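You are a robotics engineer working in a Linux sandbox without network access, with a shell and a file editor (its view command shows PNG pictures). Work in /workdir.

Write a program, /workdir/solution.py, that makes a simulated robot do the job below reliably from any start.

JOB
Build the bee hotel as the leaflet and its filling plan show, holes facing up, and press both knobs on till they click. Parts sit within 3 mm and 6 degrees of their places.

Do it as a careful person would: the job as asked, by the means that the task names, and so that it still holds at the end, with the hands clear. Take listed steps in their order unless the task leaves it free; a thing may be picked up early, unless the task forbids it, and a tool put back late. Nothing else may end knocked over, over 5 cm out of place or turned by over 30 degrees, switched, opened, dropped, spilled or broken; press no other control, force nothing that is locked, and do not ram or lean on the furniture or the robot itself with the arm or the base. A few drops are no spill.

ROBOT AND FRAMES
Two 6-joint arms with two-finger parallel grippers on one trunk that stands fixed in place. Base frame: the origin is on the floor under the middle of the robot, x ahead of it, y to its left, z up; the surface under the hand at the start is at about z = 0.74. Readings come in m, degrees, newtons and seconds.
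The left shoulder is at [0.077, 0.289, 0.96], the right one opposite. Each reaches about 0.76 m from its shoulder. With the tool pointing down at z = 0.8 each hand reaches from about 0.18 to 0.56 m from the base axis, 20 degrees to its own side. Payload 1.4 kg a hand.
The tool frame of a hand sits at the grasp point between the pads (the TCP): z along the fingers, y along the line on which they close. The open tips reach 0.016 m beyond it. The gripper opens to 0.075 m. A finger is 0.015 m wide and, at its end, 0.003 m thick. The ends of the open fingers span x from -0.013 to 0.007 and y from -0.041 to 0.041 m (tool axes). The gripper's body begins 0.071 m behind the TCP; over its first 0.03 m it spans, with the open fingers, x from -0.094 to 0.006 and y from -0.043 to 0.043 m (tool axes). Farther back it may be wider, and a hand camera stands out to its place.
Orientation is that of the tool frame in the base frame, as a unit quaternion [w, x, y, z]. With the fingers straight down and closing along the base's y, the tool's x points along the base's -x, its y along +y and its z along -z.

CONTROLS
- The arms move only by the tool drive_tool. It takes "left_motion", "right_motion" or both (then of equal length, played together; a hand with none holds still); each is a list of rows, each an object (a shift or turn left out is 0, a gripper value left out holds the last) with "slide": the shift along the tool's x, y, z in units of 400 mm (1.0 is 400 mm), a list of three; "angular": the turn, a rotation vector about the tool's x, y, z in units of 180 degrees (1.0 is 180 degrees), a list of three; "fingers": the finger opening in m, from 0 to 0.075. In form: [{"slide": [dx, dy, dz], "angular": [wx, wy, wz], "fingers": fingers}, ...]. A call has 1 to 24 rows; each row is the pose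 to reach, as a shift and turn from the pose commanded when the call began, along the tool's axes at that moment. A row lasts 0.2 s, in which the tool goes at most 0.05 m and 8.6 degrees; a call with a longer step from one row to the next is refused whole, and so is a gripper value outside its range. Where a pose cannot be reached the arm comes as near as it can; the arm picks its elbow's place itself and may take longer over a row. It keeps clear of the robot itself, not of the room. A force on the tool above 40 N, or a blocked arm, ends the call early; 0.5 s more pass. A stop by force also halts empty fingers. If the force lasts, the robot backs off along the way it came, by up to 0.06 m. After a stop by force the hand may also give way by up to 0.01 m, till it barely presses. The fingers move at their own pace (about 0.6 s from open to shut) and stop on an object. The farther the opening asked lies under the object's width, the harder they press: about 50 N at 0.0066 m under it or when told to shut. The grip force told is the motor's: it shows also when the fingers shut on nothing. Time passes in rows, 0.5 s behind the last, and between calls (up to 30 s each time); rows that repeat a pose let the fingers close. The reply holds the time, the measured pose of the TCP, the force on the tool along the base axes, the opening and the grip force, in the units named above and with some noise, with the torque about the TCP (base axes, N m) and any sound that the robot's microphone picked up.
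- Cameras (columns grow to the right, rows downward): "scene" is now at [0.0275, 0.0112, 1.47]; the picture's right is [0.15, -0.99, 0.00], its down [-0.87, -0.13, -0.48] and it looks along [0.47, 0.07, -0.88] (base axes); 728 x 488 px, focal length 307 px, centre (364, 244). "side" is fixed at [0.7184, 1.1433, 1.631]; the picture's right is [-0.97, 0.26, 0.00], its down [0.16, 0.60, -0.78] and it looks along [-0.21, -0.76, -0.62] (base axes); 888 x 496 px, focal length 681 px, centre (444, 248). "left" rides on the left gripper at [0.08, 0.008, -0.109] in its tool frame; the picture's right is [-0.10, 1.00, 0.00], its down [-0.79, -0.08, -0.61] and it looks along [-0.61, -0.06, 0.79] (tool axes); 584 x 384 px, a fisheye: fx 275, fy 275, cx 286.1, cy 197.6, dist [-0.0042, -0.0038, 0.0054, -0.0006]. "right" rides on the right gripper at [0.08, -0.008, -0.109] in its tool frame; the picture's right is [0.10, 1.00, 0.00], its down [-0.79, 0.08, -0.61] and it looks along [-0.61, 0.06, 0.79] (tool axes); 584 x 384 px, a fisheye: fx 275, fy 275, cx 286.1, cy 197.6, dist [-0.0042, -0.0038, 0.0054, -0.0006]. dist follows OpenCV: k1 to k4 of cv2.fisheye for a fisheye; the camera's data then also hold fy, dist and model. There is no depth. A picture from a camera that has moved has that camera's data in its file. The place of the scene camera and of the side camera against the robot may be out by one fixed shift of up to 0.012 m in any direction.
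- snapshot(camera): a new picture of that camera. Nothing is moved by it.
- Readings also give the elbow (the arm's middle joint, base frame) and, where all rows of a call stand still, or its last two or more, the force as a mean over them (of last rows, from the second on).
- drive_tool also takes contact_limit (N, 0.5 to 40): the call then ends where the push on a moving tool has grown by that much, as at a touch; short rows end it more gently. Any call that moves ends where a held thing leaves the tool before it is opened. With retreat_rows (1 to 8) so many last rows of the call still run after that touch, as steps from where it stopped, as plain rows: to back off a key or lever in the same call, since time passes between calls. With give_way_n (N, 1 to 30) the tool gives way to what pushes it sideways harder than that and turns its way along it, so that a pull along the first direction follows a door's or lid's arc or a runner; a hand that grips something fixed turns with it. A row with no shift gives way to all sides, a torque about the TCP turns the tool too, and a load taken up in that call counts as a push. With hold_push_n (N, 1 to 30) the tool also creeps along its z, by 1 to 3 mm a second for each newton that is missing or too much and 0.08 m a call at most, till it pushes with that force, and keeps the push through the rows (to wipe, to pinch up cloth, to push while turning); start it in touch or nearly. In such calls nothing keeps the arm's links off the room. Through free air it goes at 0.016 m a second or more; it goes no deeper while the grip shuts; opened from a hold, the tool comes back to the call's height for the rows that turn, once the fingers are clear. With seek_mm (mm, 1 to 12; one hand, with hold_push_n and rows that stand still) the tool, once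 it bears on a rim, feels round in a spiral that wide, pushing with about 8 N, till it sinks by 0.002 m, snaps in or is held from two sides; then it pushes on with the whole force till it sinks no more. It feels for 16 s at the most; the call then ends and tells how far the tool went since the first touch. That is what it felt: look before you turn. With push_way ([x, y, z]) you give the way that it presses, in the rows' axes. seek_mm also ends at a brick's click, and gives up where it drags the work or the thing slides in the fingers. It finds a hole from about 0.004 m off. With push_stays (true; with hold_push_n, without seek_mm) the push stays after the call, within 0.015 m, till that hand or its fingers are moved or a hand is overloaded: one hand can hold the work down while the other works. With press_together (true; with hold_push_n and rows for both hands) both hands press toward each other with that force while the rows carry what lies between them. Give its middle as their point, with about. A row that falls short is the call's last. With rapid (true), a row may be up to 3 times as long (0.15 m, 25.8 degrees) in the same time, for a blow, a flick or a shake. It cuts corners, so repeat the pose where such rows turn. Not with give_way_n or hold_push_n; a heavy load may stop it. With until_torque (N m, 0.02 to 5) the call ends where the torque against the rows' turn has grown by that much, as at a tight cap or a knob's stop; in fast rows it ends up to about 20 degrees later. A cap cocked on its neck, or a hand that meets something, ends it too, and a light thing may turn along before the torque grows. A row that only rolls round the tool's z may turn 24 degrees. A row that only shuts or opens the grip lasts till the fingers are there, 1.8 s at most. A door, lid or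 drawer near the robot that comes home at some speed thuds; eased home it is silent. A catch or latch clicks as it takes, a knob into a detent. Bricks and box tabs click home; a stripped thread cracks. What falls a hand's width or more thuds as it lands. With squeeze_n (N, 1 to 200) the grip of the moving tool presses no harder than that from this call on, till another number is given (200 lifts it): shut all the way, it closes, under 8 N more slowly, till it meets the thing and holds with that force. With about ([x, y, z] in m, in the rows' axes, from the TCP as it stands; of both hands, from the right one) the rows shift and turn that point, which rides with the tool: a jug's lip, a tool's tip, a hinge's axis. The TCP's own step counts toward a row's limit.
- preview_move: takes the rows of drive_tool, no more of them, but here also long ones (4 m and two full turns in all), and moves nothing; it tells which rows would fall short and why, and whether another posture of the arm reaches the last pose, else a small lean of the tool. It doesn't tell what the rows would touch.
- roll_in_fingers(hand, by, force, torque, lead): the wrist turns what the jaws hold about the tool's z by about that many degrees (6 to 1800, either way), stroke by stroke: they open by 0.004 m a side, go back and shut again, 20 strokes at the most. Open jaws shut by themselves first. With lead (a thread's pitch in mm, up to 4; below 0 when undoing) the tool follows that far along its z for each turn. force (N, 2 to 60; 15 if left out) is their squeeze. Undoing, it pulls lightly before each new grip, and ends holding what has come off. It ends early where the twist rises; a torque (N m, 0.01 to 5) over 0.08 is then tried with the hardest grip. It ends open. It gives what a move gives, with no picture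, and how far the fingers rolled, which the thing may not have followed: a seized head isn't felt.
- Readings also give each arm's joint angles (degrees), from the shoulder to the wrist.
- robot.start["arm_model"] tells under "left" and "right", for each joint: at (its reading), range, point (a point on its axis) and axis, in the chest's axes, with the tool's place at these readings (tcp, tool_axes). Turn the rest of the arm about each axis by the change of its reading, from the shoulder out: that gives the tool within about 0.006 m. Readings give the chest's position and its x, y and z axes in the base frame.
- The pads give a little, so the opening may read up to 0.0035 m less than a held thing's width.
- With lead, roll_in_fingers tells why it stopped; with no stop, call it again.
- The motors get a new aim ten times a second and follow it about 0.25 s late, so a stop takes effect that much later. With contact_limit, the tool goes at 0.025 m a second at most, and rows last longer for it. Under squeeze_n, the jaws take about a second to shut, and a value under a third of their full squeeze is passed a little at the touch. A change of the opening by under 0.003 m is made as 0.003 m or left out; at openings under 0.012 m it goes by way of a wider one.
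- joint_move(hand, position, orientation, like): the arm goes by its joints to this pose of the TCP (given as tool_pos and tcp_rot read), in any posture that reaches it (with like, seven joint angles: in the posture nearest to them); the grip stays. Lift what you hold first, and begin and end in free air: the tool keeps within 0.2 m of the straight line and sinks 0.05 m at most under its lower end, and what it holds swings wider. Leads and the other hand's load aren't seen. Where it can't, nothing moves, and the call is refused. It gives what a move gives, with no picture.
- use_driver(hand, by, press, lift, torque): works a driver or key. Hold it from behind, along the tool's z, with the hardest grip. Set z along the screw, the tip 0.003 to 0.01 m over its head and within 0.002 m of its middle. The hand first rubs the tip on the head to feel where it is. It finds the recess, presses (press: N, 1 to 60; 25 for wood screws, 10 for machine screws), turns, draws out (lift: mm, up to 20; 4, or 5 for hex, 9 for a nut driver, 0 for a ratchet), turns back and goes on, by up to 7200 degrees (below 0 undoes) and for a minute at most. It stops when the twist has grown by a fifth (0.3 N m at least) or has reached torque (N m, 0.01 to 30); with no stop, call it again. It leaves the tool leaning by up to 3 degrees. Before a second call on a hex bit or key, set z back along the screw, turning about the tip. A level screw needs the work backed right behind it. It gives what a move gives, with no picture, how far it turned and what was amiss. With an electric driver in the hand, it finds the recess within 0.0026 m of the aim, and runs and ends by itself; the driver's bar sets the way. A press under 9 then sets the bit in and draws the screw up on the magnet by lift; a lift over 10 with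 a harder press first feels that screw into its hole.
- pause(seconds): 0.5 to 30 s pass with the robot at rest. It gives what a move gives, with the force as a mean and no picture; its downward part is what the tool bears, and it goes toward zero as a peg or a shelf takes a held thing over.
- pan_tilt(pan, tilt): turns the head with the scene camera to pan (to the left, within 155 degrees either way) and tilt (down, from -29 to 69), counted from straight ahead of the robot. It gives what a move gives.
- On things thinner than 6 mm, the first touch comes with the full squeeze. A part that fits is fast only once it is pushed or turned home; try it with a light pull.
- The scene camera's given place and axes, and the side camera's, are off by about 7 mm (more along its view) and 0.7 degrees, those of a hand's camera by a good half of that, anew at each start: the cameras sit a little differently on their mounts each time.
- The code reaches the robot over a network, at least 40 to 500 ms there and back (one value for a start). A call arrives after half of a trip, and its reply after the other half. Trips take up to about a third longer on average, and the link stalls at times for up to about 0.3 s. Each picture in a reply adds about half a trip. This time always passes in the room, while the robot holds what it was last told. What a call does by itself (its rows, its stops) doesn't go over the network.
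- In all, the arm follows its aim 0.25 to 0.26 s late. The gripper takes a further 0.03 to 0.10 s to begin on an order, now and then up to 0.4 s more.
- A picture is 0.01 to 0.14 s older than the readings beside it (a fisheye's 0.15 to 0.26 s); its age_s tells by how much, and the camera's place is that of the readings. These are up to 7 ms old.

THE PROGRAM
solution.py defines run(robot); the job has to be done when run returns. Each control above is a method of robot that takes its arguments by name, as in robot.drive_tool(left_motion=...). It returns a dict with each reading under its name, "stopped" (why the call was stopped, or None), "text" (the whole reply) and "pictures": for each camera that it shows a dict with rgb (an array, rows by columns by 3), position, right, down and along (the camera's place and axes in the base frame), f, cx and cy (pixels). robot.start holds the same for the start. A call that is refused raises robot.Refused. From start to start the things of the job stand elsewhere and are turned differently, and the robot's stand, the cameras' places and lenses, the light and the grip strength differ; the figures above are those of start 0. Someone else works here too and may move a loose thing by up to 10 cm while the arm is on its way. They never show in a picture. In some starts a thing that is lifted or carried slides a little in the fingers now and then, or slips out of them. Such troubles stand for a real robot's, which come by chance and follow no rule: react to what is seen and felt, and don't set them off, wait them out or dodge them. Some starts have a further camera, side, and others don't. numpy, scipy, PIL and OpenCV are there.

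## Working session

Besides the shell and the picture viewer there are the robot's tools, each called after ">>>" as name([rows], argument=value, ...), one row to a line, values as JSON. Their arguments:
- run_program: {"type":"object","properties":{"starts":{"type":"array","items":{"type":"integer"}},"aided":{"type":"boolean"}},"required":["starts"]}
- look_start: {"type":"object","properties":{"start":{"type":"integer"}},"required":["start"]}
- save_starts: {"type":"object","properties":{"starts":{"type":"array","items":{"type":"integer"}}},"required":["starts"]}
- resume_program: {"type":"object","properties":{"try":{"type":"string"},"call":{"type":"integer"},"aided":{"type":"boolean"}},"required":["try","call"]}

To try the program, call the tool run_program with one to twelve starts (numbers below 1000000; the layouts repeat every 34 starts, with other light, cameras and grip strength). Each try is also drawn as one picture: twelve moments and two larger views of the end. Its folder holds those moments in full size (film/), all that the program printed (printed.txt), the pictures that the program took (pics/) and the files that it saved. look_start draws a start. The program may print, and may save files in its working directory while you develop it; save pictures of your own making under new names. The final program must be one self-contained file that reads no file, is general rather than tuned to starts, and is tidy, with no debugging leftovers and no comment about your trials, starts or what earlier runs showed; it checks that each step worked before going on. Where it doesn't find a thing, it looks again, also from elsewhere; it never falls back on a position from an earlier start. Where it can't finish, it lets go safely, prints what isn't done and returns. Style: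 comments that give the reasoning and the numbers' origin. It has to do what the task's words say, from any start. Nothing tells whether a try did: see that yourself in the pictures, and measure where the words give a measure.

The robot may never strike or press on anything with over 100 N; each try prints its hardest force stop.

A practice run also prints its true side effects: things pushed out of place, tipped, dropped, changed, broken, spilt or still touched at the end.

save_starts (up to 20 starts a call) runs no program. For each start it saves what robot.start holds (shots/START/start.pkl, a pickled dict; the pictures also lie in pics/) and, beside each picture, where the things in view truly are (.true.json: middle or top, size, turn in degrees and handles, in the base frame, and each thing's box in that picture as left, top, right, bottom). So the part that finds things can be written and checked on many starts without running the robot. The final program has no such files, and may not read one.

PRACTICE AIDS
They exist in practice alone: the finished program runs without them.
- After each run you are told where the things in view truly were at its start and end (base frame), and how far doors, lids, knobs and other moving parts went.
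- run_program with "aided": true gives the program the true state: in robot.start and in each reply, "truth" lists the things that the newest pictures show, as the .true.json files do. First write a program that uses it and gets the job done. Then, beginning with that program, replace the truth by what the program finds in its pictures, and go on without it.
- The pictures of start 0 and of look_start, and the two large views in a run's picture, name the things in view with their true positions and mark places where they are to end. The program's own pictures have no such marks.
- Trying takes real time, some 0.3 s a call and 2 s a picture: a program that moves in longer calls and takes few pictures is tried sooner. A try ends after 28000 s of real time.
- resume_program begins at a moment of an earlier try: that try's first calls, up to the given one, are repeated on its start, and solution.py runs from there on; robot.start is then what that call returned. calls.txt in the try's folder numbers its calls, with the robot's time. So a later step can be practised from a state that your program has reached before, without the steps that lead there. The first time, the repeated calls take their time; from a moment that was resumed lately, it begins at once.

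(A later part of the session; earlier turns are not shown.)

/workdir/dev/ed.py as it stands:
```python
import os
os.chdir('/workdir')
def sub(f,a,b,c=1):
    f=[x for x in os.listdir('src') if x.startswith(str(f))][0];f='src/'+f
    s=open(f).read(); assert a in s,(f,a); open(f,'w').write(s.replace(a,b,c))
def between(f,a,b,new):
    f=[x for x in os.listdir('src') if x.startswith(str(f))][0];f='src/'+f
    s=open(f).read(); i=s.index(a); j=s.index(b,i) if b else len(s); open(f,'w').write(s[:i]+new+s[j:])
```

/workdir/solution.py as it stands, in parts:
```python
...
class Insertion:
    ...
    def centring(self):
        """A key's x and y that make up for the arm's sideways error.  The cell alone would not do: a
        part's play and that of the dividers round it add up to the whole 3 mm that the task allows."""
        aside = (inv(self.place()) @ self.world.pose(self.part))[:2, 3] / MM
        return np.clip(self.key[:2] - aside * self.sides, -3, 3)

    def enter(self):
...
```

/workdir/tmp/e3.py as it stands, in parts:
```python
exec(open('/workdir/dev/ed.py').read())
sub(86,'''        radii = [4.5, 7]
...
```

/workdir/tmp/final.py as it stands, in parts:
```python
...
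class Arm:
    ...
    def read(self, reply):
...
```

```bash
cd /workdir && python3 dev/x_bias.py 32 | head -5 && python3 - <<'EOF'
import pickle,numpy as np
np.set_printoptions(precision=1,suppress=True,linewidth=200)
R=pickle.load(open('/tmp/bias.pkl','rb'))
for r in R:
  if r[1].startswith('log'): print(r[0],r[1],r[2],round(r[3]),r[5],r[6],r[8],' '.join(str(a[:3]) for a in r[9]), r[9][-1][3:])
np.set_printoptions(precision=2)
Q=[r for r in R if r[4]==0 and len(r[9])>=4]
import collections
print(collections.Counter(len(r[9]) for r in R), sum(r[4]>0 for r in R))
for n in (4,5):
  Z=[r for r in Q if len(r[9])==n]
  A=np.array([r[9][:,:3] for r in Z]);S=np.array([r[6] for r in Z]);O=np.array([r[8] for r in Z])
  print(n,len(Z))
  for i in range(n): print(i,'z',A[:,i,2].mean().round(1),'mean*s',(A[:,i,:2]*S).mean(0),'std',(A[:,i,:2]*S).std(0),'corr last',[np.corrcoef(A[:,i,j],A[:,-1,j])[0,1].round(2) for j in(0,1)])
EOF
```

```text
108
block 36 off*sides [-0.39 -0.2 ] [0.6  0.52] | at*sides [ 0.03 -0.02] [0.68 0.55] | corr [np.float64(0.03), np.float64(0.11)] | mean [ 0.48 -0.2 ] norm pct [0.9 1.3 1.6 1.6]
clay 12 off*sides [-0.89  0.01] [0.51 0.72] | at*sides [-0.18 -0.27] [0.29 0.44] | corr [np.float64(0.5), np.float64(-0.07)] | mean [0.59 0.01] norm pct [1.2 1.7 1.8 1.8]
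log 24 off*sides [-0.14 -0.07] [0.59 0.68] | at*sides [ 0.12 -0.15] [0.49 0.82] | corr [np.float64(0.34), np.float64(0.63)] | mean [-0.22  0.15] norm pct [0.7 1.5 1.7 1.8]
reeds 36 off*sides [-0.43  0.11] [0.84 0.74] | at*sides [0.07 0.29] [0.79 0.67] | corr [np.float64(0.61), np.float64(0.57)] | mean [0.55 0.32] norm pct [1.1 1.8 1.9 2. ]
s/032_start1 log 2 1 15 [-0.  0.] [-1 -1] [-0.6  0.3] [ 3.5  4.4 70.8] [ 0.1 -2.  38.6] [ 0.5 -0.3 19.2] [ 0.1 -0.   1.2] [ 0.  -0.2  0. ]
s/032_start1 log 1 0 24 [1. 1.] [-1  1] [1.1 0.3] [ 4.4 -3.2 70.8] [-0.9 -0.6 39.1] [-0.6 -1.2 20.6] [ 1.1 -1.   1.9] [-0.3 -0.1 -0.3]
032_start105 log 2 1 24 [ 0. -0.] [1 1] [ 0.1 -0.4] [-2.6 -3.5 71.7] [ 0.5  0.2 38.5] [-0.1 -0.3 17.1] [ 0.8 -0.2  0.9] [-0.  -0.  -0.1]
032_start105 log 1 0 48 [1. 1.] [1 1] [-0.5 -0.3] [-1.2 -4.  70.7] [ 0.3  0.7 40. ] [-0.2 -1.  21.1] [-0.2 -0.6  1.8] [-0.4  0.1 -0.1]
032_start121 log 2 1 15 [-0.  0.] [-1 -1] [-0.5  0.5] [ 3.2  4.9 69.9] [-0.  -1.3 39.9] [ 0.2 -0.9 20.6] [-0.   0.4  0.9] [-0.   0.1  0.2]
032_start121 log 1 0 32 [1. 1.] [-1  1] [0.2 0. ] [ 4.1 -4.6 71.5] [-1.8 -1.1 38.7] [-1.3 -1.  18.8] [-0.2 -1.5 -0.4] [-0.1  0.2 -0.1]
032_start124 log 2 1 15 [-0.  0.] [-1 -1] [-0.8  0.7] [ 3.8  5.2 71.6] [-0.1 -2.7 38.1] [ 1.  -1.9 17.3] [-0.2  0.8 -0.2] [-0.2 -0.1 -0.1]
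032_start124 log 1 0 24 [1. 1.] [1 1] [-1.1  0.8] [-3.1 -2.7 69.6] [-0.1 -0.6 39.3] [-0.4 -2.6 20.7] [-0.1 -0.   2.1] [-0.5  0.2 -0.3]
032_start135 log 2 1 15 [ 0. -0.] [-1  1] [ 0.  -0.6] [ 3.3 -3.9 70.1] [-0.8 -0.2 39.5] [ 1.1 -0.4 19.6] [ 0.1 -0.2  1.3] [-0.1  0.  -0.2]
032_start135 log 1 0 32 [1. 1.] [-1  1] [-0.3  0. ] [ 4.6 -4.3 69.3] [-0.3  0.2 41.5] [ 0.4 -0.7 23. ] [ 0.  -0.1  6.3] [ 0.  -0.2  0.1] [-0.1 -0.3  0.3]
032_start146 log 2 1 15 [-0.  0.] [-1  1] [-0.6  1.7] [ 3.3 -1.8 68.6] [ 1.5 -0.  40.7] [ 2.  -1.2 23.1] [-0.2 -1.1  5.9] [-0.6  2.  -1.9] [-0.1 -0.4  0. ]
032_start146 log 1 0 32 [1. 1.] [-1  1] [ 0.2 -0.1] [ 4.1 -4.7 71.9] [-1.5  0.5 39. ] [-0.7 -0.3 19.1] [-0.4 -1.1 -0.3] [-0.   0.3 -0. ]
032_start149 log 1 0 15 [1. 1.] [1 1] [-0.3 -1.5] [-3.2 -1.9 69.5] [ 0.2 -1.5 40. ] [-0.3 -1.3 21.3] [ 0.4 -0.8  2.4] [-0.5 -0.1 -0.1]
032_start149 log 2 1 15 [-0.  0.] [-1 -1] [-0.5  0.1] [ 3.6  4.6 71.5] [ 0.1 -2.4 38.7] [ 0.9 -2.1 17.2] [-0.1 -0.1  0.7] [ 0.3  0.1 -0.2]
032_start161 log 1 0 15 [1. 1.] [1 1] [-0.7 -0.6] [-2.5 -3.1 70.6] [ 0.6 -0.1 38.9] [-0.  -0.9 19.5] [ 0.2 -0.6  0.4] [-0.7 -0.2 -0.2]
032_start161 log 2 0 15 [-0.  0.] [1 1] [-0.7  0.2] [-2.4 -4.1 70.4] [ 0.4  0.8 38.6] [ 0.3 -1.2 20.1] [-0.2  1.3  2.2] [-0.2  0.2  0.1]
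/032_start17 log 2 1 15 [-0.  0.] [ 1 -1] [-0.4  1.3] [-2.9  3.9 70.3] [ 1.8 -0.4 39.5] [ 0.7  1.1 20.6] [0.6 0.5 1.5] [ 0.4 -0.3  0.3]
/032_start17 log 1 0 24 [1. 1.] [-1  1] [1.2 0.9] [ 4.8 -4.7 72.6] [-2.   0.3 38.1] [-1.4 -0.2 18.1] [ 0.9 -0.2 -0.6] [ 0.   0.1 -0.1]
032_start189 log 2 1 15 [-0. -0.] [-1 -1] [-0.7 -0.7] [ 5.1  3.6 71.9] [-0.7 -0.9 38.3] [-0.5  1.2 17.1] [-0.  -1.5 -0.5] [-0.2  0.1  0.1]
032_start189 log 1 0 32 [1. 1.] [-1  1] [-0.1  0. ] [ 4.7 -2.7 70.7] [-1.2 -0.8 38.8] [-1.4 -1.  20.1] [-0.7 -0.8  0.6] [-0.2  0.1 -0.4]
s/032_start2 log 2 1 15 [-0.  0.] [ 1 -1] [-0.7  0.6] [-4.3  4.6 70.8] [ 1.1 -1.1 39.1] [ 1.  -0.1 18.5] [ 0.9  0.  -0.2] [ 0.1 -0.2  0.4]
s/032_start2 log 1 0 24 [1. 1.] [-1  1] [0.4 0.3] [ 3.9 -5.7 70.9] [-1.5  0.9 39.4] [-0.9  0.3 21.2] [-0.8  0.9  1.2] [-0.1  0.5  0.2]
s/032_start4 log 1 0 15 [1. 1.] [-1  1] [0.4 0.5] [ 4.6 -4.1 71.9] [-1.5 -0.4 37.8] [-1.3 -1.2 17.2] [ 0.3 -0.1 -1. ] [-0.3  0.1 -0.4]
s/032_start4 log 2 0 15 [-0. -0.] [-1  1] [-0.5 -0.2] [ 4.8 -4.3 69.7] [-0.2  1.1 39.5] [-0.1  0.3 20.8] [ 0.1 -0.3  2.2] [0.1 0.  0.3]
Counter({4: 82, 5: 25, 7: 1}) 1
4 82
0 z 71.1 mean*s [-3.47 -3.36] std [0.93 1.15] corr last [np.float64(-0.16), np.float64(-0.05)]
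1 z 38.9 mean*s [0.84 0.35] std [0.86 0.97] corr last [np.float64(0.26), np.float64(0.17)]
2 z 19.0 mean*s [ 0.18 -0.31] std [0.82 0.93] corr last [np.float64(0.38), np.float64(0.22)]
3 z 0.8 mean*s [0.02 0.02] std [0.63 0.67] corr last [np.float64(1.0), np.float64(1.0)]
5 25
0 z 69.7 mean*s [-3.07 -3.28] std [1.07 0.96] corr last [np.float64(-0.4), np.float64(0.03)]
1 z 40.7 mean*s [0.56 0.41] std [0.98 0.9 ] corr last [np.float64(0.34), np.float64(-0.12)]
2 z 22.8 mean*s [-0.07 -0.53] std [0.91 0.81] corr last [np.float64(0.32), np.float64(-0.26)]
3 z 4.8 mean*s [-0.08  0.02] std [0.62 0.57] corr last [np.float64(0.13), np.float64(0.14)]
4 z -0.0 mean*s [0.08 0.05] std [0.72 0.71] corr last [np.float64(1.0), np.float64(1.0)]
```

```bash
cd /workdir && python3 - <<'EOF'
exec(open('dev/ed.py').read())
sub(86,'''        return np.clip(self.key[:2] - aside * self.sides, -3, 3)
''','''        # Two thirds of it, since a joint that sticks now catches up later; 3 mm press with under 1 N.
        return np.clip(self.key[:2] - aside * self.sides * 2 / 3, -3, 3)
''')
EOF
python3 dev/final.py && diff dev/final_v1.py.txt solution.py; grep -n "open(\|pickle\|truth\|imwrite\|dbg\|note(" solution.py
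```

```text
2276 lines
unused: ['run', '_']
undefined: set()
1892a1893,1899
>     def centring(self):
>         """A key's x and y that make up for the arm's sideways error.  The cell alone would not do: a
>         part's play and that of the dividers round it add up to the whole 3 mm that the task allows."""
>         aside = (inv(self.place()) @ self.world.pose(self.part))[:2, 3] / MM
>         # Two thirds of it, since a joint that sticks now catches up later; 3 mm press with under 1 N.
>         return np.clip(self.key[:2] - aside * self.sides * 2 / 3, -3, 3)
> 
1901c1908,1909
<                 self.lead_through([[0, 0, max(height - 20, floor - 4), 0, 0, 0]], SLOW)
---
>                 x, y = self.centring() if height < -35 else (0, 0)      # by then all notches have meshed
>                 self.lead_through([[x, y, max(height - 20, floor - 4), 0, 0, 0]], SLOW)
```

>>> run_program(starts=[193,194,195,196,197,198,199,200,201,202,203,204])

```text
start 193: the program ran to its end; ended at 2112 s after 806 calls; force stops 0; side effects: none; picture: runs/033_start193/film.png
truly, at the start (base frame, m): long divider middle [0.317, -0.386, 0.776], turned -97.0 degrees; short divider middle [0.403, -0.397, 0.776], turned -97.0 degrees; long divider middle [0.36, -0.391, 0.776], turned -97.0 degrees; short divider middle [0.445, -0.402, 0.776], turned -97.0 degrees; drilled block middle [0.51, -0.407, 0.782], turned -90.0 degrees; clay block middle [0.605, 0.205, 0.782], turned 11.0 degrees; drilled block middle [0.432, -0.258, 0.782], turned -99.0 degrees; reed bundle middle [0.543, -0.531, 0.782], turned 127.0 degrees; drilled log middle [0.316, -0.238, 0.783], turned 138.0 degrees; reed bundle middle [0.619, -0.441, 0.782], turned 20.0 degrees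; drilled log middle [0.521, 0.32, 0.783], turned -4.0 degrees; reed bundle middle [0.442, -0.573, 0.782], turned -119.0 degrees; drilled block middle [0.729, 0.263, 0.782], turned 31.0 degrees; bird guard middle [0.368, 0.184, 0.754], turned -85.0 degrees; red knob middle [0.446, 0.365, 0.751], turned -92.0 degrees; red knob middle [0.697, 0.137, 0.751], turned 14.0 degrees
truly, at the end (base frame, m): long divider middle [0.489, -0.1, 0.778], turned 90.0 degrees; short divider middle [0.461, -0.071, 0.778], turned 0.0 degrees; long divider middle [0.432, -0.099, 0.778], turned -90.0 degrees; short divider middle [0.461, -0.13, 0.778], turned 179.0 degrees; drilled block middle [0.402, -0.159, 0.79], turned 0.0 degrees; clay block middle [0.403, -0.1, 0.79], turned -90.0 degrees; drilled block middle [0.402, -0.041, 0.79], turned -180.0 degrees; reed bundle middle [0.543, -0.531, 0.782], turned 127.0 degrees; drilled log middle [0.316, -0.238, 0.783], turned 138.0 degrees; reed bundle middle [0.619, -0.441, 0.782], turned 20.0 degrees; drilled log middle [0.521, 0.32, 0.783], turned -4.0 degrees; reed bundle middle [0.442, -0.573, 0.782], turned -119.0 degrees; drilled block middle [0.578, 0.076, 0.782], turned -24.0 degrees; bird guard middle [0.368, 0.184, 0.754], turned -85.0 degrees; red knob middle [0.446, 0.365, 0.751], turned -92.0 degrees; red knob middle [0.697, 0.137, 0.751], turned 14.0 degrees
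clay and drilled blocks: block 1 is not where it was
clay and drilled blocks: the left arm's move was cut short (stopped in row 7 (left hand): the held thing left the tool)
Not done: clay and drilled blocks, logs, reed bundles, bird guard, knobs

start 194: the program ran to its end; ended at 1508 s after 495 calls; force stops 0; side effects: none; picture: runs/033_start194/film.png
truly, at the start (base frame, m): long divider middle [0.256, -0.44, 0.776], turned -90.0 degrees; short divider middle [0.342, -0.44, 0.776], turned -90.0 degrees; long divider middle [0.299, -0.44, 0.776], turned -90.0 degrees; short divider middle [0.385, -0.44, 0.776], turned -90.0 degrees; drilled block middle [0.452, -0.377, 0.782], turned -29.0 degrees; clay block middle [0.621, 0.119, 0.782], turned 73.0 degrees; drilled block middle [0.334, -0.315, 0.782], turned 93.0 degrees; reed bundle middle [0.265, -0.593, 0.782], turned -84.0 degrees; drilled log middle [0.446, -0.481, 0.783], turned 100.0 degrees; reed bundle middle [0.556, -0.356, 0.782], turned -56.0 degrees; drilled log middle [0.531, 0.166, 0.783], turned -157.0 degrees; reed bundle middle [0.493, -0.56, 0.782], turned -107.0 degrees; drilled block middle [0.487, 0.027, 0.782], turned -90.0 degrees; bird guard middle [0.327, 0.11, 0.754], turned -90.0 degrees; red knob middle [0.445, 0.263, 0.751], turned 94.0 degrees; red knob middle [0.6, 0.007, 0.751], turned 107.0 degrees
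truly, at the end (base frame, m): long divider middle [0.439, -0.149, 0.778], turned 90.0 degrees; short divider middle [0.41, -0.12, 0.778], turned 0.0 degrees; long divider middle [0.381, -0.149, 0.778], turned 90.0 degrees; short divider middle [0.41, -0.178, 0.778], turned 0.0 degrees; drilled block middle [0.468, -0.209, 0.79], turned 89.0 degrees; clay block middle [0.353, -0.148, 0.79], turned 0.0 degrees; drilled block middle [0.353, -0.209, 0.79], turned 179.0 degrees; reed bundle middle [0.41, -0.207, 0.79], turned -31.0 degrees; drilled log middle [0.409, -0.148, 0.79], turned 149.0 degrees; reed bundle middle [0.469, -0.15, 0.79], turned 53.0 degrees; drilled log middle [0.47, -0.09, 0.791], turned 125.0 degrees; reed bundle middle [0.411, -0.092, 0.79], turned 63.0 degrees; drilled block middle [0.353, -0.091, 0.79], turned -90.0 degrees; bird guard middle [0.41, -0.151, 0.859], turned -90.0 degrees; red knob middle [0.41, -0.044, 0.869], turned 16.0 degrees; red knob middle [0.41, -0.256, 0.869], turned -166.0 degrees
clay and drilled blocks: clay is not where it was
The bee hotel is built and both knobs have clicked.

start 195: the program ran to its end; ended at 1370 s after 478 calls; force stops 0; side effects: none; picture: runs/033_start195/film.png
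truly, at the start (base frame, m): long divider middle [0.206, -0.29, 0.776], turned -90.0 degrees; short divider middle [0.292, -0.29, 0.776], turned -90.0 degrees; long divider middle [0.249, -0.29, 0.776], turned -90.0 degrees; short divider middle [0.335, -0.29, 0.776], turned -90.0 degrees; drilled block middle [0.396, -0.339, 0.782], turned 10.0 degrees; clay block middle [0.496, 0.179, 0.782], turned -145.0 degrees; drilled block middle [0.214, -0.045, 0.782], turned 75.0 degrees; reed bundle middle [0.487, -0.298, 0.782], turned -140.0 degrees; drilled log middle [0.217, -0.131, 0.783], turned 147.0 degrees; reed bundle middle [0.422, -0.193, 0.782], turned 97.0 degrees; drilled log middle [0.535, 0.345, 0.783], turned -125.0 degrees; reed bundle middle [0.507, -0.188, 0.782], turned -114.0 degrees; drilled block middle [0.454, 0.293, 0.782], turned 172.0 degrees; bird guard middle [0.285, 0.284, 0.754], turned -70.0 degrees; red knob middle [0.471, 0.391, 0.751], turned -90.0 degrees; red knob middle [0.207, 0.5, 0.751], turned 143.0 degrees
truly, at the end (base frame, m): long divider middle [0.331, 0.0, 0.778], turned 90.0 degrees; short divider middle [0.361, 0.028, 0.778], turned 180.0 degrees; long divider middle [0.39, -0.001, 0.778], turned -90.0 degrees; short divider middle [0.361, -0.03, 0.778], turned 180.0 degrees; drilled block middle [0.418, -0.059, 0.79], turned 0.0 degrees; clay block middle [0.301, 0.0, 0.79], turned 180.0 degrees; drilled block middle [0.301, -0.058, 0.79], turned -1.0 degrees; reed bundle middle [0.359, 0.058, 0.79], turned -16.0 degrees; drilled log middle [0.359, -0.001, 0.79], turned 138.0 degrees; reed bundle middle [0.419, -0.001, 0.79], turned -175.0 degrees; drilled log middle [0.418, 0.057, 0.791], turned -99.0 degrees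; reed bundle middle [0.362, -0.059, 0.79], turned -2.0 degrees; drilled block middle [0.303, 0.058, 0.79], turned 90.0 degrees; bird guard middle [0.359, -0.001, 0.859], turned -90.0 degrees; red knob middle [0.36, 0.106, 0.869], turned -177.0 degrees; red knob middle [0.36, -0.106, 0.869], turned -66.0 degrees
clay and drilled blocks: the fingers missed block 3
The bee hotel is built and both knobs have clicked.

start 196: the program ran to its end; ended at 1709 s after 561 calls; force stops 0; side effects: none; picture: runs/033_start196/film.png
truly, at the start (base frame, m): long divider middle [0.233, -0.279, 0.776], turned -91.0 degrees; short divider middle [0.319, -0.28, 0.776], turned -91.0 degrees; long divider middle [0.276, -0.28, 0.776], turned -91.0 degrees; short divider middle [0.362, -0.281, 0.776], turned -91.0 degrees; drilled block middle [0.442, -0.331, 0.782], turned -23.0 degrees; clay block middle [0.459, 0.279, 0.782], turned -177.0 degrees; drilled block middle [0.484, -0.249, 0.782], turned -165.0 degrees; reed bundle middle [0.547, -0.327, 0.782], turned 2.0 degrees; drilled log middle [0.268, -0.098, 0.783], turned -12.0 degrees; reed bundle middle [0.518, -0.403, 0.782], turned -95.0 degrees; drilled log middle [0.557, 0.593, 0.783], turned -28.0 degrees; reed bundle middle [0.575, -0.151, 0.782], turned 109.0 degrees; drilled block middle [0.361, 0.373, 0.782], turned 139.0 degrees; bird guard middle [0.319, 0.55, 0.754], turned -97.0 degrees; red knob middle [0.534, 0.397, 0.751], turned 33.0 degrees; red knob middle [0.649, 0.385, 0.751], turned 175.0 degrees
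truly, at the end (base frame, m): long divider middle [0.439, 0.051, 0.778], turned 90.0 degrees; short divider middle [0.411, 0.079, 0.778], turned 179.0 degrees; long divider middle [0.381, 0.051, 0.778], turned 90.0 degrees; short divider middle [0.411, 0.021, 0.778], turned 0.0 degrees; drilled block middle [0.469, -0.007, 0.79], turned -90.0 degrees; clay block middle [0.352, 0.052, 0.79], turned 179.0 degrees; drilled block middle [0.352, -0.009, 0.79], turned -90.0 degrees; reed bundle middle [0.411, -0.009, 0.79], turned -88.0 degrees; drilled log middle [0.409, 0.051, 0.79], turned 112.0 degrees; reed bundle middle [0.411, 0.107, 0.79], turned -56.0 degrees; drilled log middle [0.467, 0.11, 0.791], turned -124.0 degrees; reed bundle middle [0.469, 0.05, 0.79], turned -147.0 degrees; drilled block middle [0.353, 0.109, 0.79], turned 0.0 degrees; bird guard middle [0.41, 0.051, 0.859], turned 90.0 degrees; red knob middle [0.41, 0.156, 0.869], turned -80.0 degrees; red knob middle [0.41, -0.056, 0.869], turned 38.0 degrees
clay and drilled blocks: clay is not where it was
The bee hotel is built and both knobs have clicked.

start 197: the program ran to its end; ended at 1498 s after 466 calls; force stops 0; side effects: none; picture: runs/033_start197/film.png
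truly, at the start (base frame, m): long divider middle [0.204, -0.222, 0.776], turned -94.0 degrees; short divider middle [0.289, -0.228, 0.776], turned -94.0 degrees; long divider middle [0.247, -0.225, 0.776], turned -94.0 degrees; short divider middle [0.332, -0.231, 0.776], turned -94.0 degrees; drilled block middle [0.388, -0.397, 0.782], turned -65.0 degrees; clay block middle [0.47, 0.332, 0.782], turned 147.0 degrees; drilled block middle [0.294, -0.36, 0.782], turned -101.0 degrees; reed bundle middle [0.415, -0.148, 0.782], turned -31.0 degrees; drilled log middle [0.202, 0.018, 0.783], turned -46.0 degrees; reed bundle middle [0.417, -0.29, 0.782], turned -67.0 degrees; drilled log middle [0.43, 0.562, 0.783], turned 178.0 degrees; reed bundle middle [0.511, -0.203, 0.782], turned -171.0 degrees; drilled block middle [0.481, 0.454, 0.782], turned -85.0 degrees; bird guard middle [0.293, 0.318, 0.754], turned -94.0 degrees; red knob middle [0.206, 0.493, 0.751], turned 76.0 degrees; red knob middle [0.409, 0.502, 0.751], turned 130.0 degrees
truly, at the end (base frame, m): long divider middle [0.389, 0.05, 0.778], turned -90.0 degrees; short divider middle [0.36, 0.079, 0.778], turned 179.0 degrees; long divider middle [0.33, 0.05, 0.778], turned -90.0 degrees; short divider middle [0.36, 0.021, 0.778], turned 180.0 degrees; drilled block middle [0.418, -0.008, 0.79], turned 90.0 degrees; clay block middle [0.301, 0.051, 0.79], turned -1.0 degrees; drilled block middle [0.302, -0.009, 0.79], turned 90.0 degrees; reed bundle middle [0.361, 0.108, 0.79], turned -9.0 degrees; drilled log middle [0.358, 0.051, 0.79], turned -35.0 degrees; reed bundle middle [0.417, 0.05, 0.79], turned 60.0 degrees; drilled log middle [0.417, 0.108, 0.791], turned 94.0 degrees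; reed bundle middle [0.36, -0.007, 0.79], turned -147.0 degrees; drilled block middle [0.302, 0.109, 0.79], turned 180.0 degrees; bird guard middle [0.359, 0.05, 0.859], turned 90.0 degrees; red knob middle [0.36, 0.156, 0.869], turned 5.0 degrees; red knob middle [0.36, -0.056, 0.869], turned -27.0 degrees
The bee hotel is built and both knobs have clicked.

start 198: the program ran to its end; ended at 1394 s after 462 calls; force stops 0; side effects: none; picture: runs/033_start198/film.png
truly, at the start (base frame, m): long divider middle [0.256, -0.29, 0.776], turned -90.0 degrees; short divider middle [0.342, -0.29, 0.776], turned -90.0 degrees; long divider middle [0.299, -0.29, 0.776], turned -90.0 degrees; short divider middle [0.385, -0.29, 0.776], turned -90.0 degrees; drilled block middle [0.467, -0.209, 0.782], turned -35.0 degrees; clay block middle [0.592, 0.281, 0.782], turned 92.0 degrees; drilled block middle [0.35, -0.425, 0.782], turned 57.0 degrees; reed bundle middle [0.517, -0.461, 0.782], turned -4.0 degrees; drilled log middle [0.476, -0.365, 0.783], turned -82.0 degrees; reed bundle middle [0.437, -0.485, 0.782], turned 88.0 degrees; drilled log middle [0.573, 0.443, 0.783], turned 135.0 degrees; reed bundle middle [0.55, -0.193, 0.782], turned -84.0 degrees; drilled block middle [0.491, 0.172, 0.782], turned -174.0 degrees; bird guard middle [0.347, 0.286, 0.754], turned -95.0 degrees; red knob middle [0.331, 0.473, 0.751], turned -46.0 degrees; red knob middle [0.569, 0.163, 0.751], turned 41.0 degrees
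truly, at the end (base frame, m): long divider middle [0.439, 0.0, 0.778], turned -90.0 degrees; short divider middle [0.41, 0.029, 0.778], turned 178.0 degrees; long divider middle [0.381, 0.0, 0.778], turned 90.0 degrees; short divider middle [0.41, -0.03, 0.778], turned 180.0 degrees; drilled block middle [0.353, -0.059, 0.79], turned 0.0 degrees; clay block middle [0.352, 0.002, 0.79], turned 0.0 degrees; drilled block middle [0.468, -0.058, 0.79], turned 180.0 degrees; reed bundle middle [0.468, 0.0, 0.79], turned 98.0 degrees; drilled log middle [0.41, 0.001, 0.79], turned -44.0 degrees; reed bundle middle [0.409, 0.058, 0.79], turned -134.0 degrees; drilled log middle [0.466, 0.059, 0.791], turned 95.0 degrees; reed bundle middle [0.411, -0.058, 0.79], turned -80.0 degrees; drilled block middle [0.351, 0.059, 0.79], turned 180.0 degrees; bird guard middle [0.41, 0.0, 0.859], turned 90.0 degrees; red knob middle [0.41, 0.106, 0.869], turned -178.0 degrees; red knob middle [0.41, -0.106, 0.869], turned -6.0 degrees
The bee hotel is built and both knobs have clicked.

start 199: the program ran to its end; ended at 1412 s after 503 calls; force stops 0; side effects: none; picture: runs/033_start199/film.png
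truly, at the start (base frame, m): long divider middle [0.31, -0.432, 0.776], turned -70.0 degrees; short divider middle [0.391, -0.403, 0.776], turned -70.0 degrees; long divider middle [0.35, -0.417, 0.776], turned -70.0 degrees; short divider middle [0.431, -0.388, 0.776], turned -70.0 degrees; drilled block middle [0.583, -0.463, 0.782], turned -91.0 degrees; clay block middle [0.563, 0.094, 0.782], turned 74.0 degrees; drilled block middle [0.432, -0.567, 0.782], turned 104.0 degrees; reed bundle middle [0.648, -0.348, 0.782], turned 97.0 degrees; drilled log middle [0.568, -0.546, 0.783], turned 21.0 degrees; reed bundle middle [0.544, -0.373, 0.782], turned 176.0 degrees; drilled log middle [0.49, 0.396, 0.783], turned -135.0 degrees; reed bundle middle [0.51, -0.269, 0.782], turned 11.0 degrees; drilled block middle [0.586, 0.252, 0.782], turned 97.0 degrees; bird guard middle [0.414, 0.161, 0.754], turned -88.0 degrees; red knob middle [0.286, 0.356, 0.751], turned 28.0 degrees; red knob middle [0.592, 0.189, 0.751], turned -100.0 degrees
truly, at the end (base frame, m): long divider middle [0.489, -0.1, 0.778], turned 90.0 degrees; short divider middle [0.46, -0.071, 0.778], turned 0.0 degrees; long divider middle [0.431, -0.099, 0.778], turned 90.0 degrees; short divider middle [0.46, -0.129, 0.778], turned -1.0 degrees; drilled block middle [0.517, -0.158, 0.79], turned -91.0 degrees; clay block middle [0.403, -0.099, 0.79], turned 0.0 degrees; drilled block middle [0.401, -0.158, 0.79], turned -180.0 degrees; reed bundle middle [0.459, -0.041, 0.79], turned 96.0 degrees; drilled log middle [0.459, -0.101, 0.79], turned 50.0 degrees; reed bundle middle [0.518, -0.099, 0.79], turned -58.0 degrees; drilled log middle [0.517, -0.041, 0.791], turned 126.0 degrees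; reed bundle middle [0.461, -0.159, 0.79], turned 127.0 degrees; drilled block middle [0.403, -0.041, 0.79], turned 0.0 degrees; bird guard middle [0.46, -0.1, 0.859], turned -90.0 degrees; red knob middle [0.46, 0.006, 0.869], turned 17.0 degrees; red knob middle [0.46, -0.206, 0.869], turned -29.0 degrees
logs: log 1 is not where it was
The bee hotel is built and both knobs have clicked.

start 200: the program ran to its end; ended at 1400 s after 486 calls; force stops 0; side effects: none; picture: runs/033_start200/film.png
truly, at the start (base frame, m): long divider middle [0.31, -0.217, 0.776], turned -108.0 degrees; short divider middle [0.391, -0.244, 0.776], turned -108.0 degrees; long divider middle [0.351, -0.231, 0.776], turned -108.0 degrees; short divider middle [0.432, -0.257, 0.776], turned -108.0 degrees; drilled block middle [0.308, -0.407, 0.782], turned -164.0 degrees; clay block middle [0.648, 0.43, 0.782], turned -40.0 degrees; drilled block middle [0.309, -0.014, 0.782], turned -52.0 degrees; reed bundle middle [0.517, -0.406, 0.782], turned -81.0 degrees; drilled log middle [0.585, -0.252, 0.783], turned 164.0 degrees; reed bundle middle [0.518, -0.168, 0.782], turned 105.0 degrees; drilled log middle [0.61, 0.274, 0.783], turned -57.0 degrees; reed bundle middle [0.59, -0.169, 0.782], turned -92.0 degrees; drilled block middle [0.49, 0.488, 0.782], turned -69.0 degrees; bird guard middle [0.431, 0.308, 0.754], turned -91.0 degrees; red knob middle [0.638, 0.365, 0.751], turned -131.0 degrees; red knob middle [0.282, 0.116, 0.751], turned 167.0 degrees
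truly, at the end (base frame, m): long divider middle [0.489, 0.0, 0.778], turned -90.0 degrees; short divider middle [0.46, 0.029, 0.778], turned 179.0 degrees; long divider middle [0.431, 0.0, 0.778], turned -90.0 degrees; short divider middle [0.46, -0.029, 0.778], turned 180.0 degrees; drilled block middle [0.518, -0.058, 0.79], turned -90.0 degrees; clay block middle [0.402, 0.002, 0.79], turned 179.0 degrees; drilled block middle [0.402, -0.058, 0.79], turned 0.0 degrees; reed bundle middle [0.519, 0.0, 0.79], turned 47.0 degrees; drilled log middle [0.46, 0.0, 0.79], turned 156.0 degrees; reed bundle middle [0.459, -0.058, 0.79], turned 34.0 degrees; drilled log middle [0.518, 0.059, 0.791], turned -114.0 degrees; reed bundle middle [0.461, 0.058, 0.79], turned -92.0 degrees; drilled block middle [0.403, 0.059, 0.79], turned 180.0 degrees; bird guard middle [0.46, -0.001, 0.859], turned 90.0 degrees; red knob middle [0.46, 0.106, 0.869], turned 168.0 degrees; red knob middle [0.46, -0.106, 0.869], turned 153.0 degrees
The bee hotel is built and both knobs have clicked.

start 201: the program ran to its end; ended at 1360 s after 468 calls; force stops 0; side effects: none; picture: runs/033_start201/film.png
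truly, at the start (base frame, m): long divider middle [0.294, -0.302, 0.776], turned -83.0 degrees; short divider middle [0.38, -0.291, 0.776], turned -83.0 degrees; long divider middle [0.337, -0.297, 0.776], turned -83.0 degrees; short divider middle [0.422, -0.286, 0.776], turned -83.0 degrees; drilled block middle [0.303, -0.086, 0.782], turned 175.0 degrees; clay block middle [0.64, 0.443, 0.782], turned 109.0 degrees; drilled block middle [0.538, -0.27, 0.782], turned -104.0 degrees; reed bundle middle [0.568, -0.389, 0.782], turned 43.0 degrees; drilled log middle [0.583, -0.178, 0.783], turned 3.0 degrees; reed bundle middle [0.492, -0.161, 0.782], turned -77.0 degrees; drilled log middle [0.644, 0.326, 0.783], turned -15.0 degrees; reed bundle middle [0.35, -0.426, 0.782], turned -176.0 degrees; drilled block middle [0.457, 0.486, 0.782], turned 80.0 degrees; bird guard middle [0.411, 0.297, 0.754], turned -90.0 degrees; red knob middle [0.277, 0.086, 0.751], turned 29.0 degrees; red knob middle [0.55, 0.386, 0.751], turned -16.0 degrees
truly, at the end (base frame, m): long divider middle [0.489, 0.0, 0.778], turned 90.0 degrees; short divider middle [0.461, 0.029, 0.778], turned -1.0 degrees; long divider middle [0.431, 0.0, 0.778], turned -90.0 degrees; short divider middle [0.461, -0.029, 0.778], turned 0.0 degrees; drilled block middle [0.403, -0.059, 0.79], turned -90.0 degrees; clay block middle [0.403, 0.002, 0.79], turned 0.0 degrees; drilled block middle [0.518, -0.059, 0.79], turned -90.0 degrees; reed bundle middle [0.46, -0.058, 0.79], turned 79.0 degrees; drilled log middle [0.459, -0.001, 0.79], turned 6.0 degrees; reed bundle middle [0.46, 0.059, 0.79], turned 17.0 degrees; drilled log middle [0.518, 0.058, 0.791], turned -43.0 degrees; reed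 bundle middle [0.518, 0.0, 0.79], turned -124.0 degrees; drilled block middle [0.402, 0.058, 0.79], turned 0.0 degrees; bird guard middle [0.46, -0.001, 0.859], turned 90.0 degrees; red knob middle [0.46, -0.106, 0.869], turned 41.0 degrees; red knob middle [0.46, 0.106, 0.869], turned -24.0 degrees
The bee hotel is built and both knobs have clicked.

start 202: the program ran to its end; ended at 1369 s after 484 calls; force stops 0; side effects: none; picture: runs/033_start202/film.png
truly, at the start (base frame, m): long divider middle [0.248, -0.297, 0.776], turned -103.0 degrees; short divider middle [0.332, -0.317, 0.776], turned -103.0 degrees; long divider middle [0.29, -0.307, 0.776], turned -103.0 degrees; short divider middle [0.374, -0.327, 0.776], turned -103.0 degrees; drilled block middle [0.542, -0.518, 0.782], turned -178.0 degrees; clay block middle [0.576, 0.172, 0.782], turned 176.0 degrees; drilled block middle [0.484, -0.393, 0.782], turned 148.0 degrees; reed bundle middle [0.472, -0.214, 0.782], turned -40.0 degrees; drilled log middle [0.268, -0.058, 0.783], turned 136.0 degrees; reed bundle middle [0.398, -0.502, 0.782], turned 14.0 degrees; drilled log middle [0.58, 0.31, 0.783], turned 4.0 degrees; reed bundle middle [0.476, -0.296, 0.782], turned -13.0 degrees; drilled block middle [0.505, 0.334, 0.782], turned -88.0 degrees; bird guard middle [0.339, 0.224, 0.754], turned -111.0 degrees; red knob middle [0.313, 0.488, 0.751], turned -140.0 degrees; red knob middle [0.348, 0.426, 0.751], turned -2.0 degrees
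truly, at the end (base frame, m): long divider middle [0.439, -0.05, 0.778], turned -90.0 degrees; short divider middle [0.411, -0.021, 0.778], turned 180.0 degrees; long divider middle [0.381, -0.05, 0.778], turned -90.0 degrees; short divider middle [0.411, -0.079, 0.778], turned 180.0 degrees; drilled block middle [0.353, -0.109, 0.79], turned -90.0 degrees; clay block middle [0.351, -0.05, 0.79], turned 90.0 degrees; drilled block middle [0.468, -0.108, 0.79], turned -89.0 degrees; reed bundle middle [0.468, -0.05, 0.79], turned -18.0 degrees; drilled log middle [0.409, -0.049, 0.79], turned -3.0 degrees; reed bundle middle [0.41, -0.108, 0.79], turned 24.0 degrees; drilled log middle [0.466, 0.007, 0.791], turned 15.0 degrees; reed bundle middle [0.41, 0.009, 0.79], turned 108.0 degrees; drilled block middle [0.351, 0.008, 0.79], turned -90.0 degrees; bird guard middle [0.41, -0.051, 0.859], turned 90.0 degrees; red knob middle [0.41, -0.156, 0.869], turned -145.0 degrees; red knob middle [0.41, 0.056, 0.869], turned -149.0 degrees
The bee hotel is built and both knobs have clicked.

start 203: the program ran to its end; ended at 1469 s after 504 calls; force stops 0; side effects: none; picture: runs/033_start203/film.png
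truly, at the start (base frame, m): long divider middle [0.284, -0.315, 0.776], turned -96.0 degrees; short divider middle [0.369, -0.323, 0.776], turned -96.0 degrees; long divider middle [0.327, -0.319, 0.776], turned -96.0 degrees; short divider middle [0.412, -0.327, 0.776], turned -96.0 degrees; drilled block middle [0.497, -0.552, 0.782], turned 57.0 degrees; clay block middle [0.313, 0.008, 0.782], turned 159.0 degrees; drilled block middle [0.315, -0.084, 0.782], turned 36.0 degrees; reed bundle middle [0.642, -0.465, 0.782], turned -108.0 degrees; drilled log middle [0.497, -0.325, 0.783], turned 35.0 degrees; reed bundle middle [0.49, -0.422, 0.782], turned 53.0 degrees; drilled log middle [0.556, 0.286, 0.783], turned -79.0 degrees; reed bundle middle [0.588, -0.579, 0.782], turned -94.0 degrees; drilled block middle [0.564, 0.188, 0.782], turned 69.0 degrees; bird guard middle [0.36, 0.205, 0.754], turned -94.0 degrees; red knob middle [0.543, 0.364, 0.751], turned -6.0 degrees; red knob middle [0.479, 0.408, 0.751], turned -67.0 degrees
truly, at the end (base frame, m): long divider middle [0.489, -0.1, 0.778], turned -90.0 degrees; short divider middle [0.46, -0.07, 0.778], turned -180.0 degrees; long divider middle [0.431, -0.1, 0.778], turned 90.0 degrees; short divider middle [0.46, -0.128, 0.778], turned 180.0 degrees; drilled block middle [0.517, -0.159, 0.79], turned 90.0 degrees; clay block middle [0.401, -0.099, 0.79], turned 180.0 degrees; drilled block middle [0.402, -0.159, 0.79], turned 90.0 degrees; reed bundle middle [0.46, -0.158, 0.79], turned -86.0 degrees; drilled log middle [0.459, -0.101, 0.79], turned 69.0 degrees; reed bundle middle [0.518, -0.098, 0.79], turned 50.0 degrees; drilled log middle [0.517, -0.042, 0.791], turned -153.0 degrees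; reed bundle middle [0.461, -0.041, 0.79], turned -63.0 degrees; drilled block middle [0.402, -0.041, 0.79], turned 0.0 degrees; bird guard middle [0.46, -0.099, 0.859], turned -90.0 degrees; red knob middle [0.46, 0.006, 0.869], turned 3.0 degrees; red knob middle [0.46, -0.206, 0.869], turned 10.0 degrees
bird guard: guard is not where it was
The bee hotel is built and both knobs have clicked.

start 204: the program ran to its end; ended at 1483 s after 504 calls; force stops 0; side effects: none; picture: runs/033_start204/film.png
truly, at the start (base frame, m): long divider middle [0.337, -0.184, 0.776], turned -97.0 degrees; short divider middle [0.422, -0.195, 0.776], turned -97.0 degrees; long divider middle [0.379, -0.19, 0.776], turned -97.0 degrees; short divider middle [0.465, -0.201, 0.776], turned -97.0 degrees; drilled block middle [0.592, -0.358, 0.782], turned 135.0 degrees; clay block middle [0.533, 0.27, 0.782], turned -15.0 degrees; drilled block middle [0.298, -0.368, 0.782], turned 44.0 degrees; reed bundle middle [0.487, -0.397, 0.782], turned 177.0 degrees; drilled log middle [0.267, -0.095, 0.783], turned 101.0 degrees; reed bundle middle [0.54, -0.222, 0.782], turned -109.0 degrees; drilled log middle [0.392, 0.527, 0.783], turned 60.0 degrees; reed bundle middle [0.271, 0.012, 0.782], turned -3.0 degrees; drilled block middle [0.554, 0.378, 0.782], turned 103.0 degrees; bird guard middle [0.372, 0.339, 0.754], turned -94.0 degrees; red knob middle [0.472, 0.537, 0.751], turned 63.0 degrees; red knob middle [0.244, 0.335, 0.751], turned 92.0 degrees
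truly, at the end (base frame, m): long divider middle [0.439, 0.05, 0.778], turned -90.0 degrees; short divider middle [0.41, 0.079, 0.778], turned 180.0 degrees; long divider middle [0.381, 0.05, 0.778], turned -90.0 degrees; short divider middle [0.41, 0.02, 0.778], turned -180.0 degrees; drilled block middle [0.469, -0.009, 0.79], turned -90.0 degrees; clay block middle [0.351, 0.051, 0.79], turned 0.0 degrees; drilled block middle [0.352, -0.009, 0.79], turned 90.0 degrees; reed bundle middle [0.411, 0.108, 0.79], turned -141.0 degrees; drilled log middle [0.409, 0.049, 0.79], turned -131.0 degrees; reed bundle middle [0.411, -0.008, 0.79], turned 179.0 degrees; drilled log middle [0.468, 0.108, 0.791], turned -54.0 degrees; reed bundle middle [0.469, 0.051, 0.79], turned -35.0 degrees; drilled block middle [0.352, 0.108, 0.79], turned 0.0 degrees; bird guard middle [0.409, 0.05, 0.859], turned 90.0 degrees; red knob middle [0.41, -0.056, 0.869], turned -61.0 degrees; red knob middle [0.41, 0.156, 0.869], turned 97.0 degrees
reed bundles: reeds 2 is not where it was
The bee hotel is built and both knobs have clicked.
```

View /workdir/runs/033_start193/film.png

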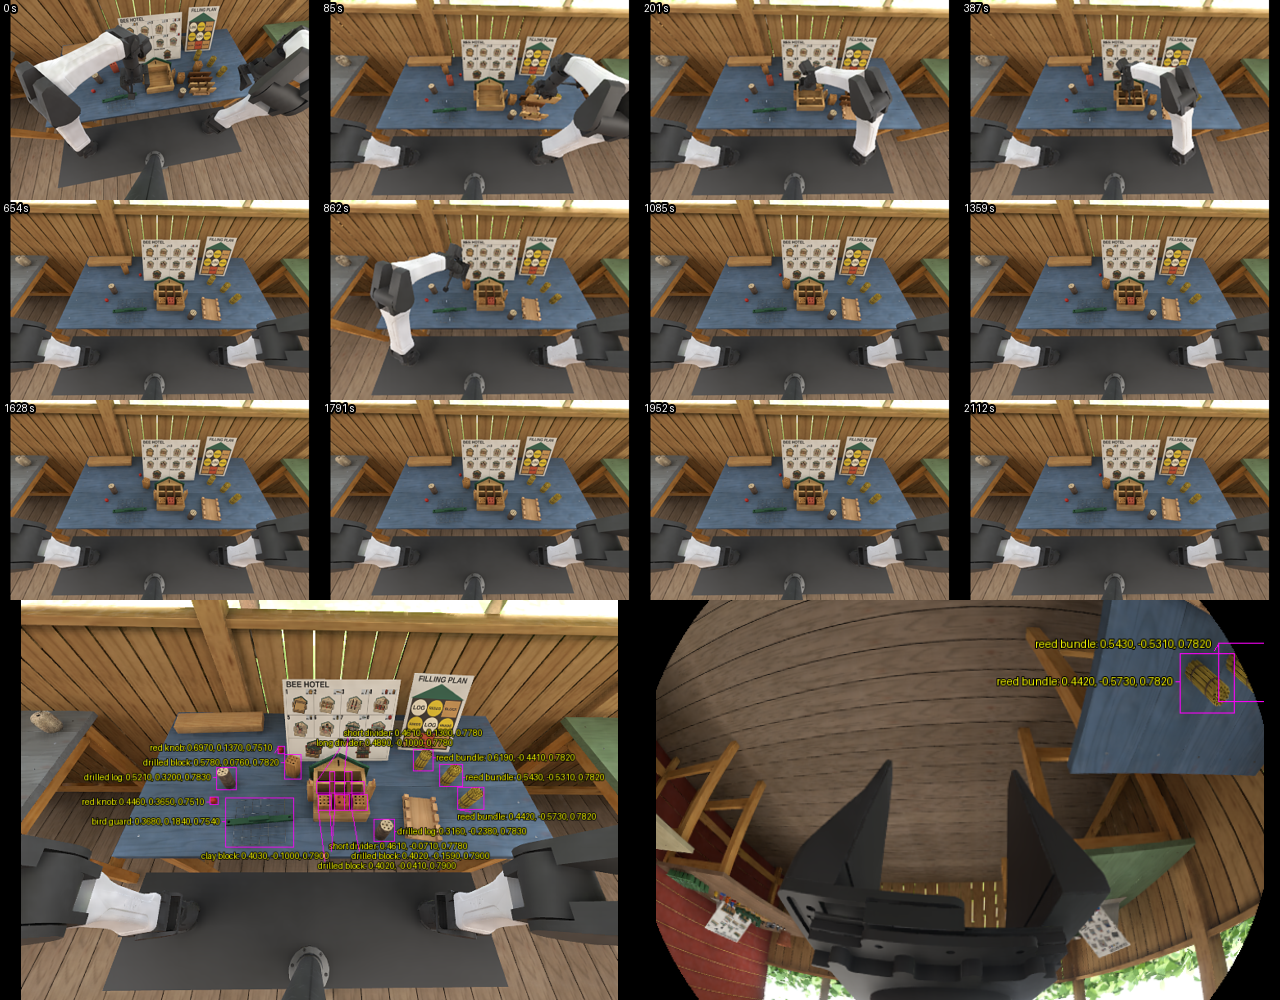

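```bash
cd /workdir && cat runs/033_start193/printed.txt; python3 - <<'EOF'
import glob,json,os
for f in sorted(glob.glob('runs/033_start193/pics/*.json'),key=lambda f:int(os.path.basename(f).split('_')[0]))[36:]:
    j=json.load(open(f));b=os.path.basename(f)[:-5]
    print(b if 'scene' in b else b+str([round(x,2) for x in j['position']]),end='\n' if 'scene' in b else ' ')
EOF
```

```text
clay and drilled blocks: block 1 is not where it was
clay and drilled blocks: the left arm's move was cut short (stopped in row 7 (left hand): the held thing left the tool)
Not done: clay and drilled blocks, logs, reed bundles, bird guard, knobs
195_right[0.27, -0.05, 0.99] 201_scene
204_right[0.38, -0.41, 1.0] 206_right[0.39, -0.41, 0.95] 213_right[0.41, -0.27, 1.06] 215_right[0.39, -0.25, 1.01] 225_right[0.41, -0.29, 0.99] 230_scene
233_left[0.45, 0.18, 0.98] 235_left[0.47, 0.18, 0.92] 242_left[0.39, 0.03, 1.04] 244_left[0.39, 0.03, 0.97] 256_left[0.41, 0.05, 0.97] 261_scene
264_left[0.49, 0.11, 0.91] 266_left[0.58, 0.17, 0.84] 271_left[0.44, 0.13, 0.97] 274_left[0.44, 0.13, 0.83] 279_left[0.32, 0.19, 0.9] 284_scene
287_right[0.47, -0.14, 0.92] 289_right[0.5, -0.08, 0.86] 295_scene
298_left[0.45, 0.31, 1.04] 303_left[0.44, 0.24, 0.97] 305_left[0.46, 0.23, 0.92] 311_left[0.43, 0.13, 1.04] 313_left[0.46, 0.12, 0.91] 318_left[0.42, 0.14, 0.97] 323_scene
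326_left[0.4, 0.15, 0.96] 328_left[0.43, 0.14, 0.9] 333_left[0.45, 0.13, 1.02] 335_left[0.45, 0.13, 0.89] 341_left[0.4, 0.15, 0.96] 346_scene
349_left[0.38, 0.16, 0.94] 351_left[0.42, 0.14, 0.88] 356_left[0.44, 0.13, 1.01] 358_left[0.45, 0.13, 0.87] 363_left[0.38, 0.16, 0.94] 369_scene
372_left[0.36, 0.17, 0.92] 374_left[0.42, 0.14, 0.86] 379_left[0.44, 0.13, 0.99] 381_left[0.44, 0.13, 0.85] 386_left[0.36, 0.18, 0.92] 392_scene
395_left[0.42, 0.14, 0.97] 397_left[0.45, 0.13, 0.92] 402_left[0.43, 0.14, 1.04] 404_left[0.46, 0.12, 0.91] 409_left[0.42, 0.14, 0.97] 415_scene
418_left[0.4, 0.15, 0.96] 420_left[0.43, 0.14, 0.9] 425_left[0.45, 0.13, 1.02] 427_left[0.45, 0.13, 0.89] 432_left[0.4, 0.15, 0.96] 437_scene
440_left[0.38, 0.16, 0.94] 442_left[0.42, 0.14, 0.88] 447_left[0.45, 0.13, 1.01] 449_left[0.45, 0.13, 0.87] 454_left[0.39, 0.16, 0.94] 459_scene
462_left[0.36, 0.17, 0.92] 464_left[0.42, 0.14, 0.86] 473_scene
476_left[0.44, 0.25, 1.03] 481_left[0.32, 0.19, 0.9] 483_left[0.41, 0.15, 0.83] 488_left[0.44, 0.14, 0.96] 490_left[0.44, 0.14, 0.83] 496_left[0.32, 0.19, 0.9] 501_scene
504_left[0.42, 0.14, 0.97] 506_left[0.45, 0.13, 0.92] 511_left[0.44, 0.14, 1.04] 513_left[0.46, 0.13, 0.91] 518_left[0.43, 0.15, 0.97] 523_scene
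526_left[0.4, 0.15, 0.96] 528_left[0.43, 0.14, 0.9] 533_left[0.45, 0.13, 1.02] 535_left[0.45, 0.13, 0.89] 540_left[0.4, 0.15, 0.96] 545_scene
548_left[0.38, 0.16, 0.94] 550_left[0.42, 0.14, 0.88] 555_left[0.45, 0.14, 1.01] 557_left[0.45, 0.13, 0.87] 562_left[0.38, 0.17, 0.94] 567_scene
570_left[0.36, 0.17, 0.92] 572_left[0.42, 0.14, 0.86] 577_left[0.44, 0.13, 0.99] 579_left[0.44, 0.13, 0.85] 584_left[0.35, 0.18, 0.92] 589_scene
592_left[0.32, 0.19, 0.9] 594_left[0.42, 0.14, 0.83] 599_left[0.44, 0.13, 0.97] 601_left[0.44, 0.13, 0.83] 606_left[0.33, 0.19, 0.91] 611_scene
614_left[0.43, 0.14, 0.97] 616_left[0.45, 0.13, 0.92] 621_left[0.44, 0.14, 1.03] 623_left[0.46, 0.13, 0.9] 628_left[0.42, 0.14, 0.97] 633_scene
636_left[0.41, 0.15, 0.96] 638_left[0.43, 0.14, 0.9] 643_left[0.45, 0.13, 1.02] 645_left[0.46, 0.13, 0.89] 650_left[0.4, 0.15, 0.96] 655_scene
658_left[0.38, 0.16, 0.94] 660_left[0.42, 0.14, 0.88] 665_left[0.45, 0.13, 1.01] 667_left[0.45, 0.13, 0.87] 672_left[0.38, 0.16, 0.94] 677_scene
680_left[0.36, 0.17, 0.93] 682_left[0.42, 0.14, 0.86] 687_left[0.44, 0.13, 0.99] 689_left[0.45, 0.13, 0.85] 694_left[0.35, 0.17, 0.92] 699_scene
702_left[0.32, 0.18, 0.9] 704_left[0.41, 0.14, 0.83] 709_left[0.44, 0.13, 0.97] 711_left[0.44, 0.13, 0.83] 716_left[0.33, 0.18, 0.91] 721_scene
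724_left[0.42, 0.15, 0.96] 726_left[0.44, 0.13, 0.91] 731_left[0.45, 0.13, 1.03] 733_left[0.45, 0.13, 0.89] 738_left[0.41, 0.15, 0.96] 743_scene
746_left[0.43, 0.14, 0.97] 748_left[0.45, 0.13, 0.92] 753_left[0.44, 0.14, 1.03] 755_left[0.46, 0.13, 0.91] 760_left[0.42, 0.14, 0.97] 765_scene
768_left[0.38, 0.16, 0.94] 770_left[0.42, 0.14, 0.88] 775_left[0.45, 0.14, 1.01] 777_left[0.45, 0.13, 0.87] 782_left[0.38, 0.16, 0.94] 787_scene
790_left[0.36, 0.17, 0.93] 792_left[0.42, 0.14, 0.86] 797_left[0.44, 0.13, 0.99] 799_left[0.45, 0.13, 0.85] 804_left[0.35, 0.17, 0.92] 809_scene
812_left[0.32, 0.19, 0.91] 814_left[0.42, 0.14, 0.83] 819_left[0.44, 0.13, 0.97] 821_left[0.44, 0.13, 0.83] 826_left[0.32, 0.19, 0.91] 831_scene
834_left[0.43, 0.14, 0.98] 836_left[0.45, 0.13, 0.92] 841_left[0.43, 0.14, 1.04] 843_left[0.46, 0.12, 0.91] 848_left[0.43, 0.14, 0.98] 
```

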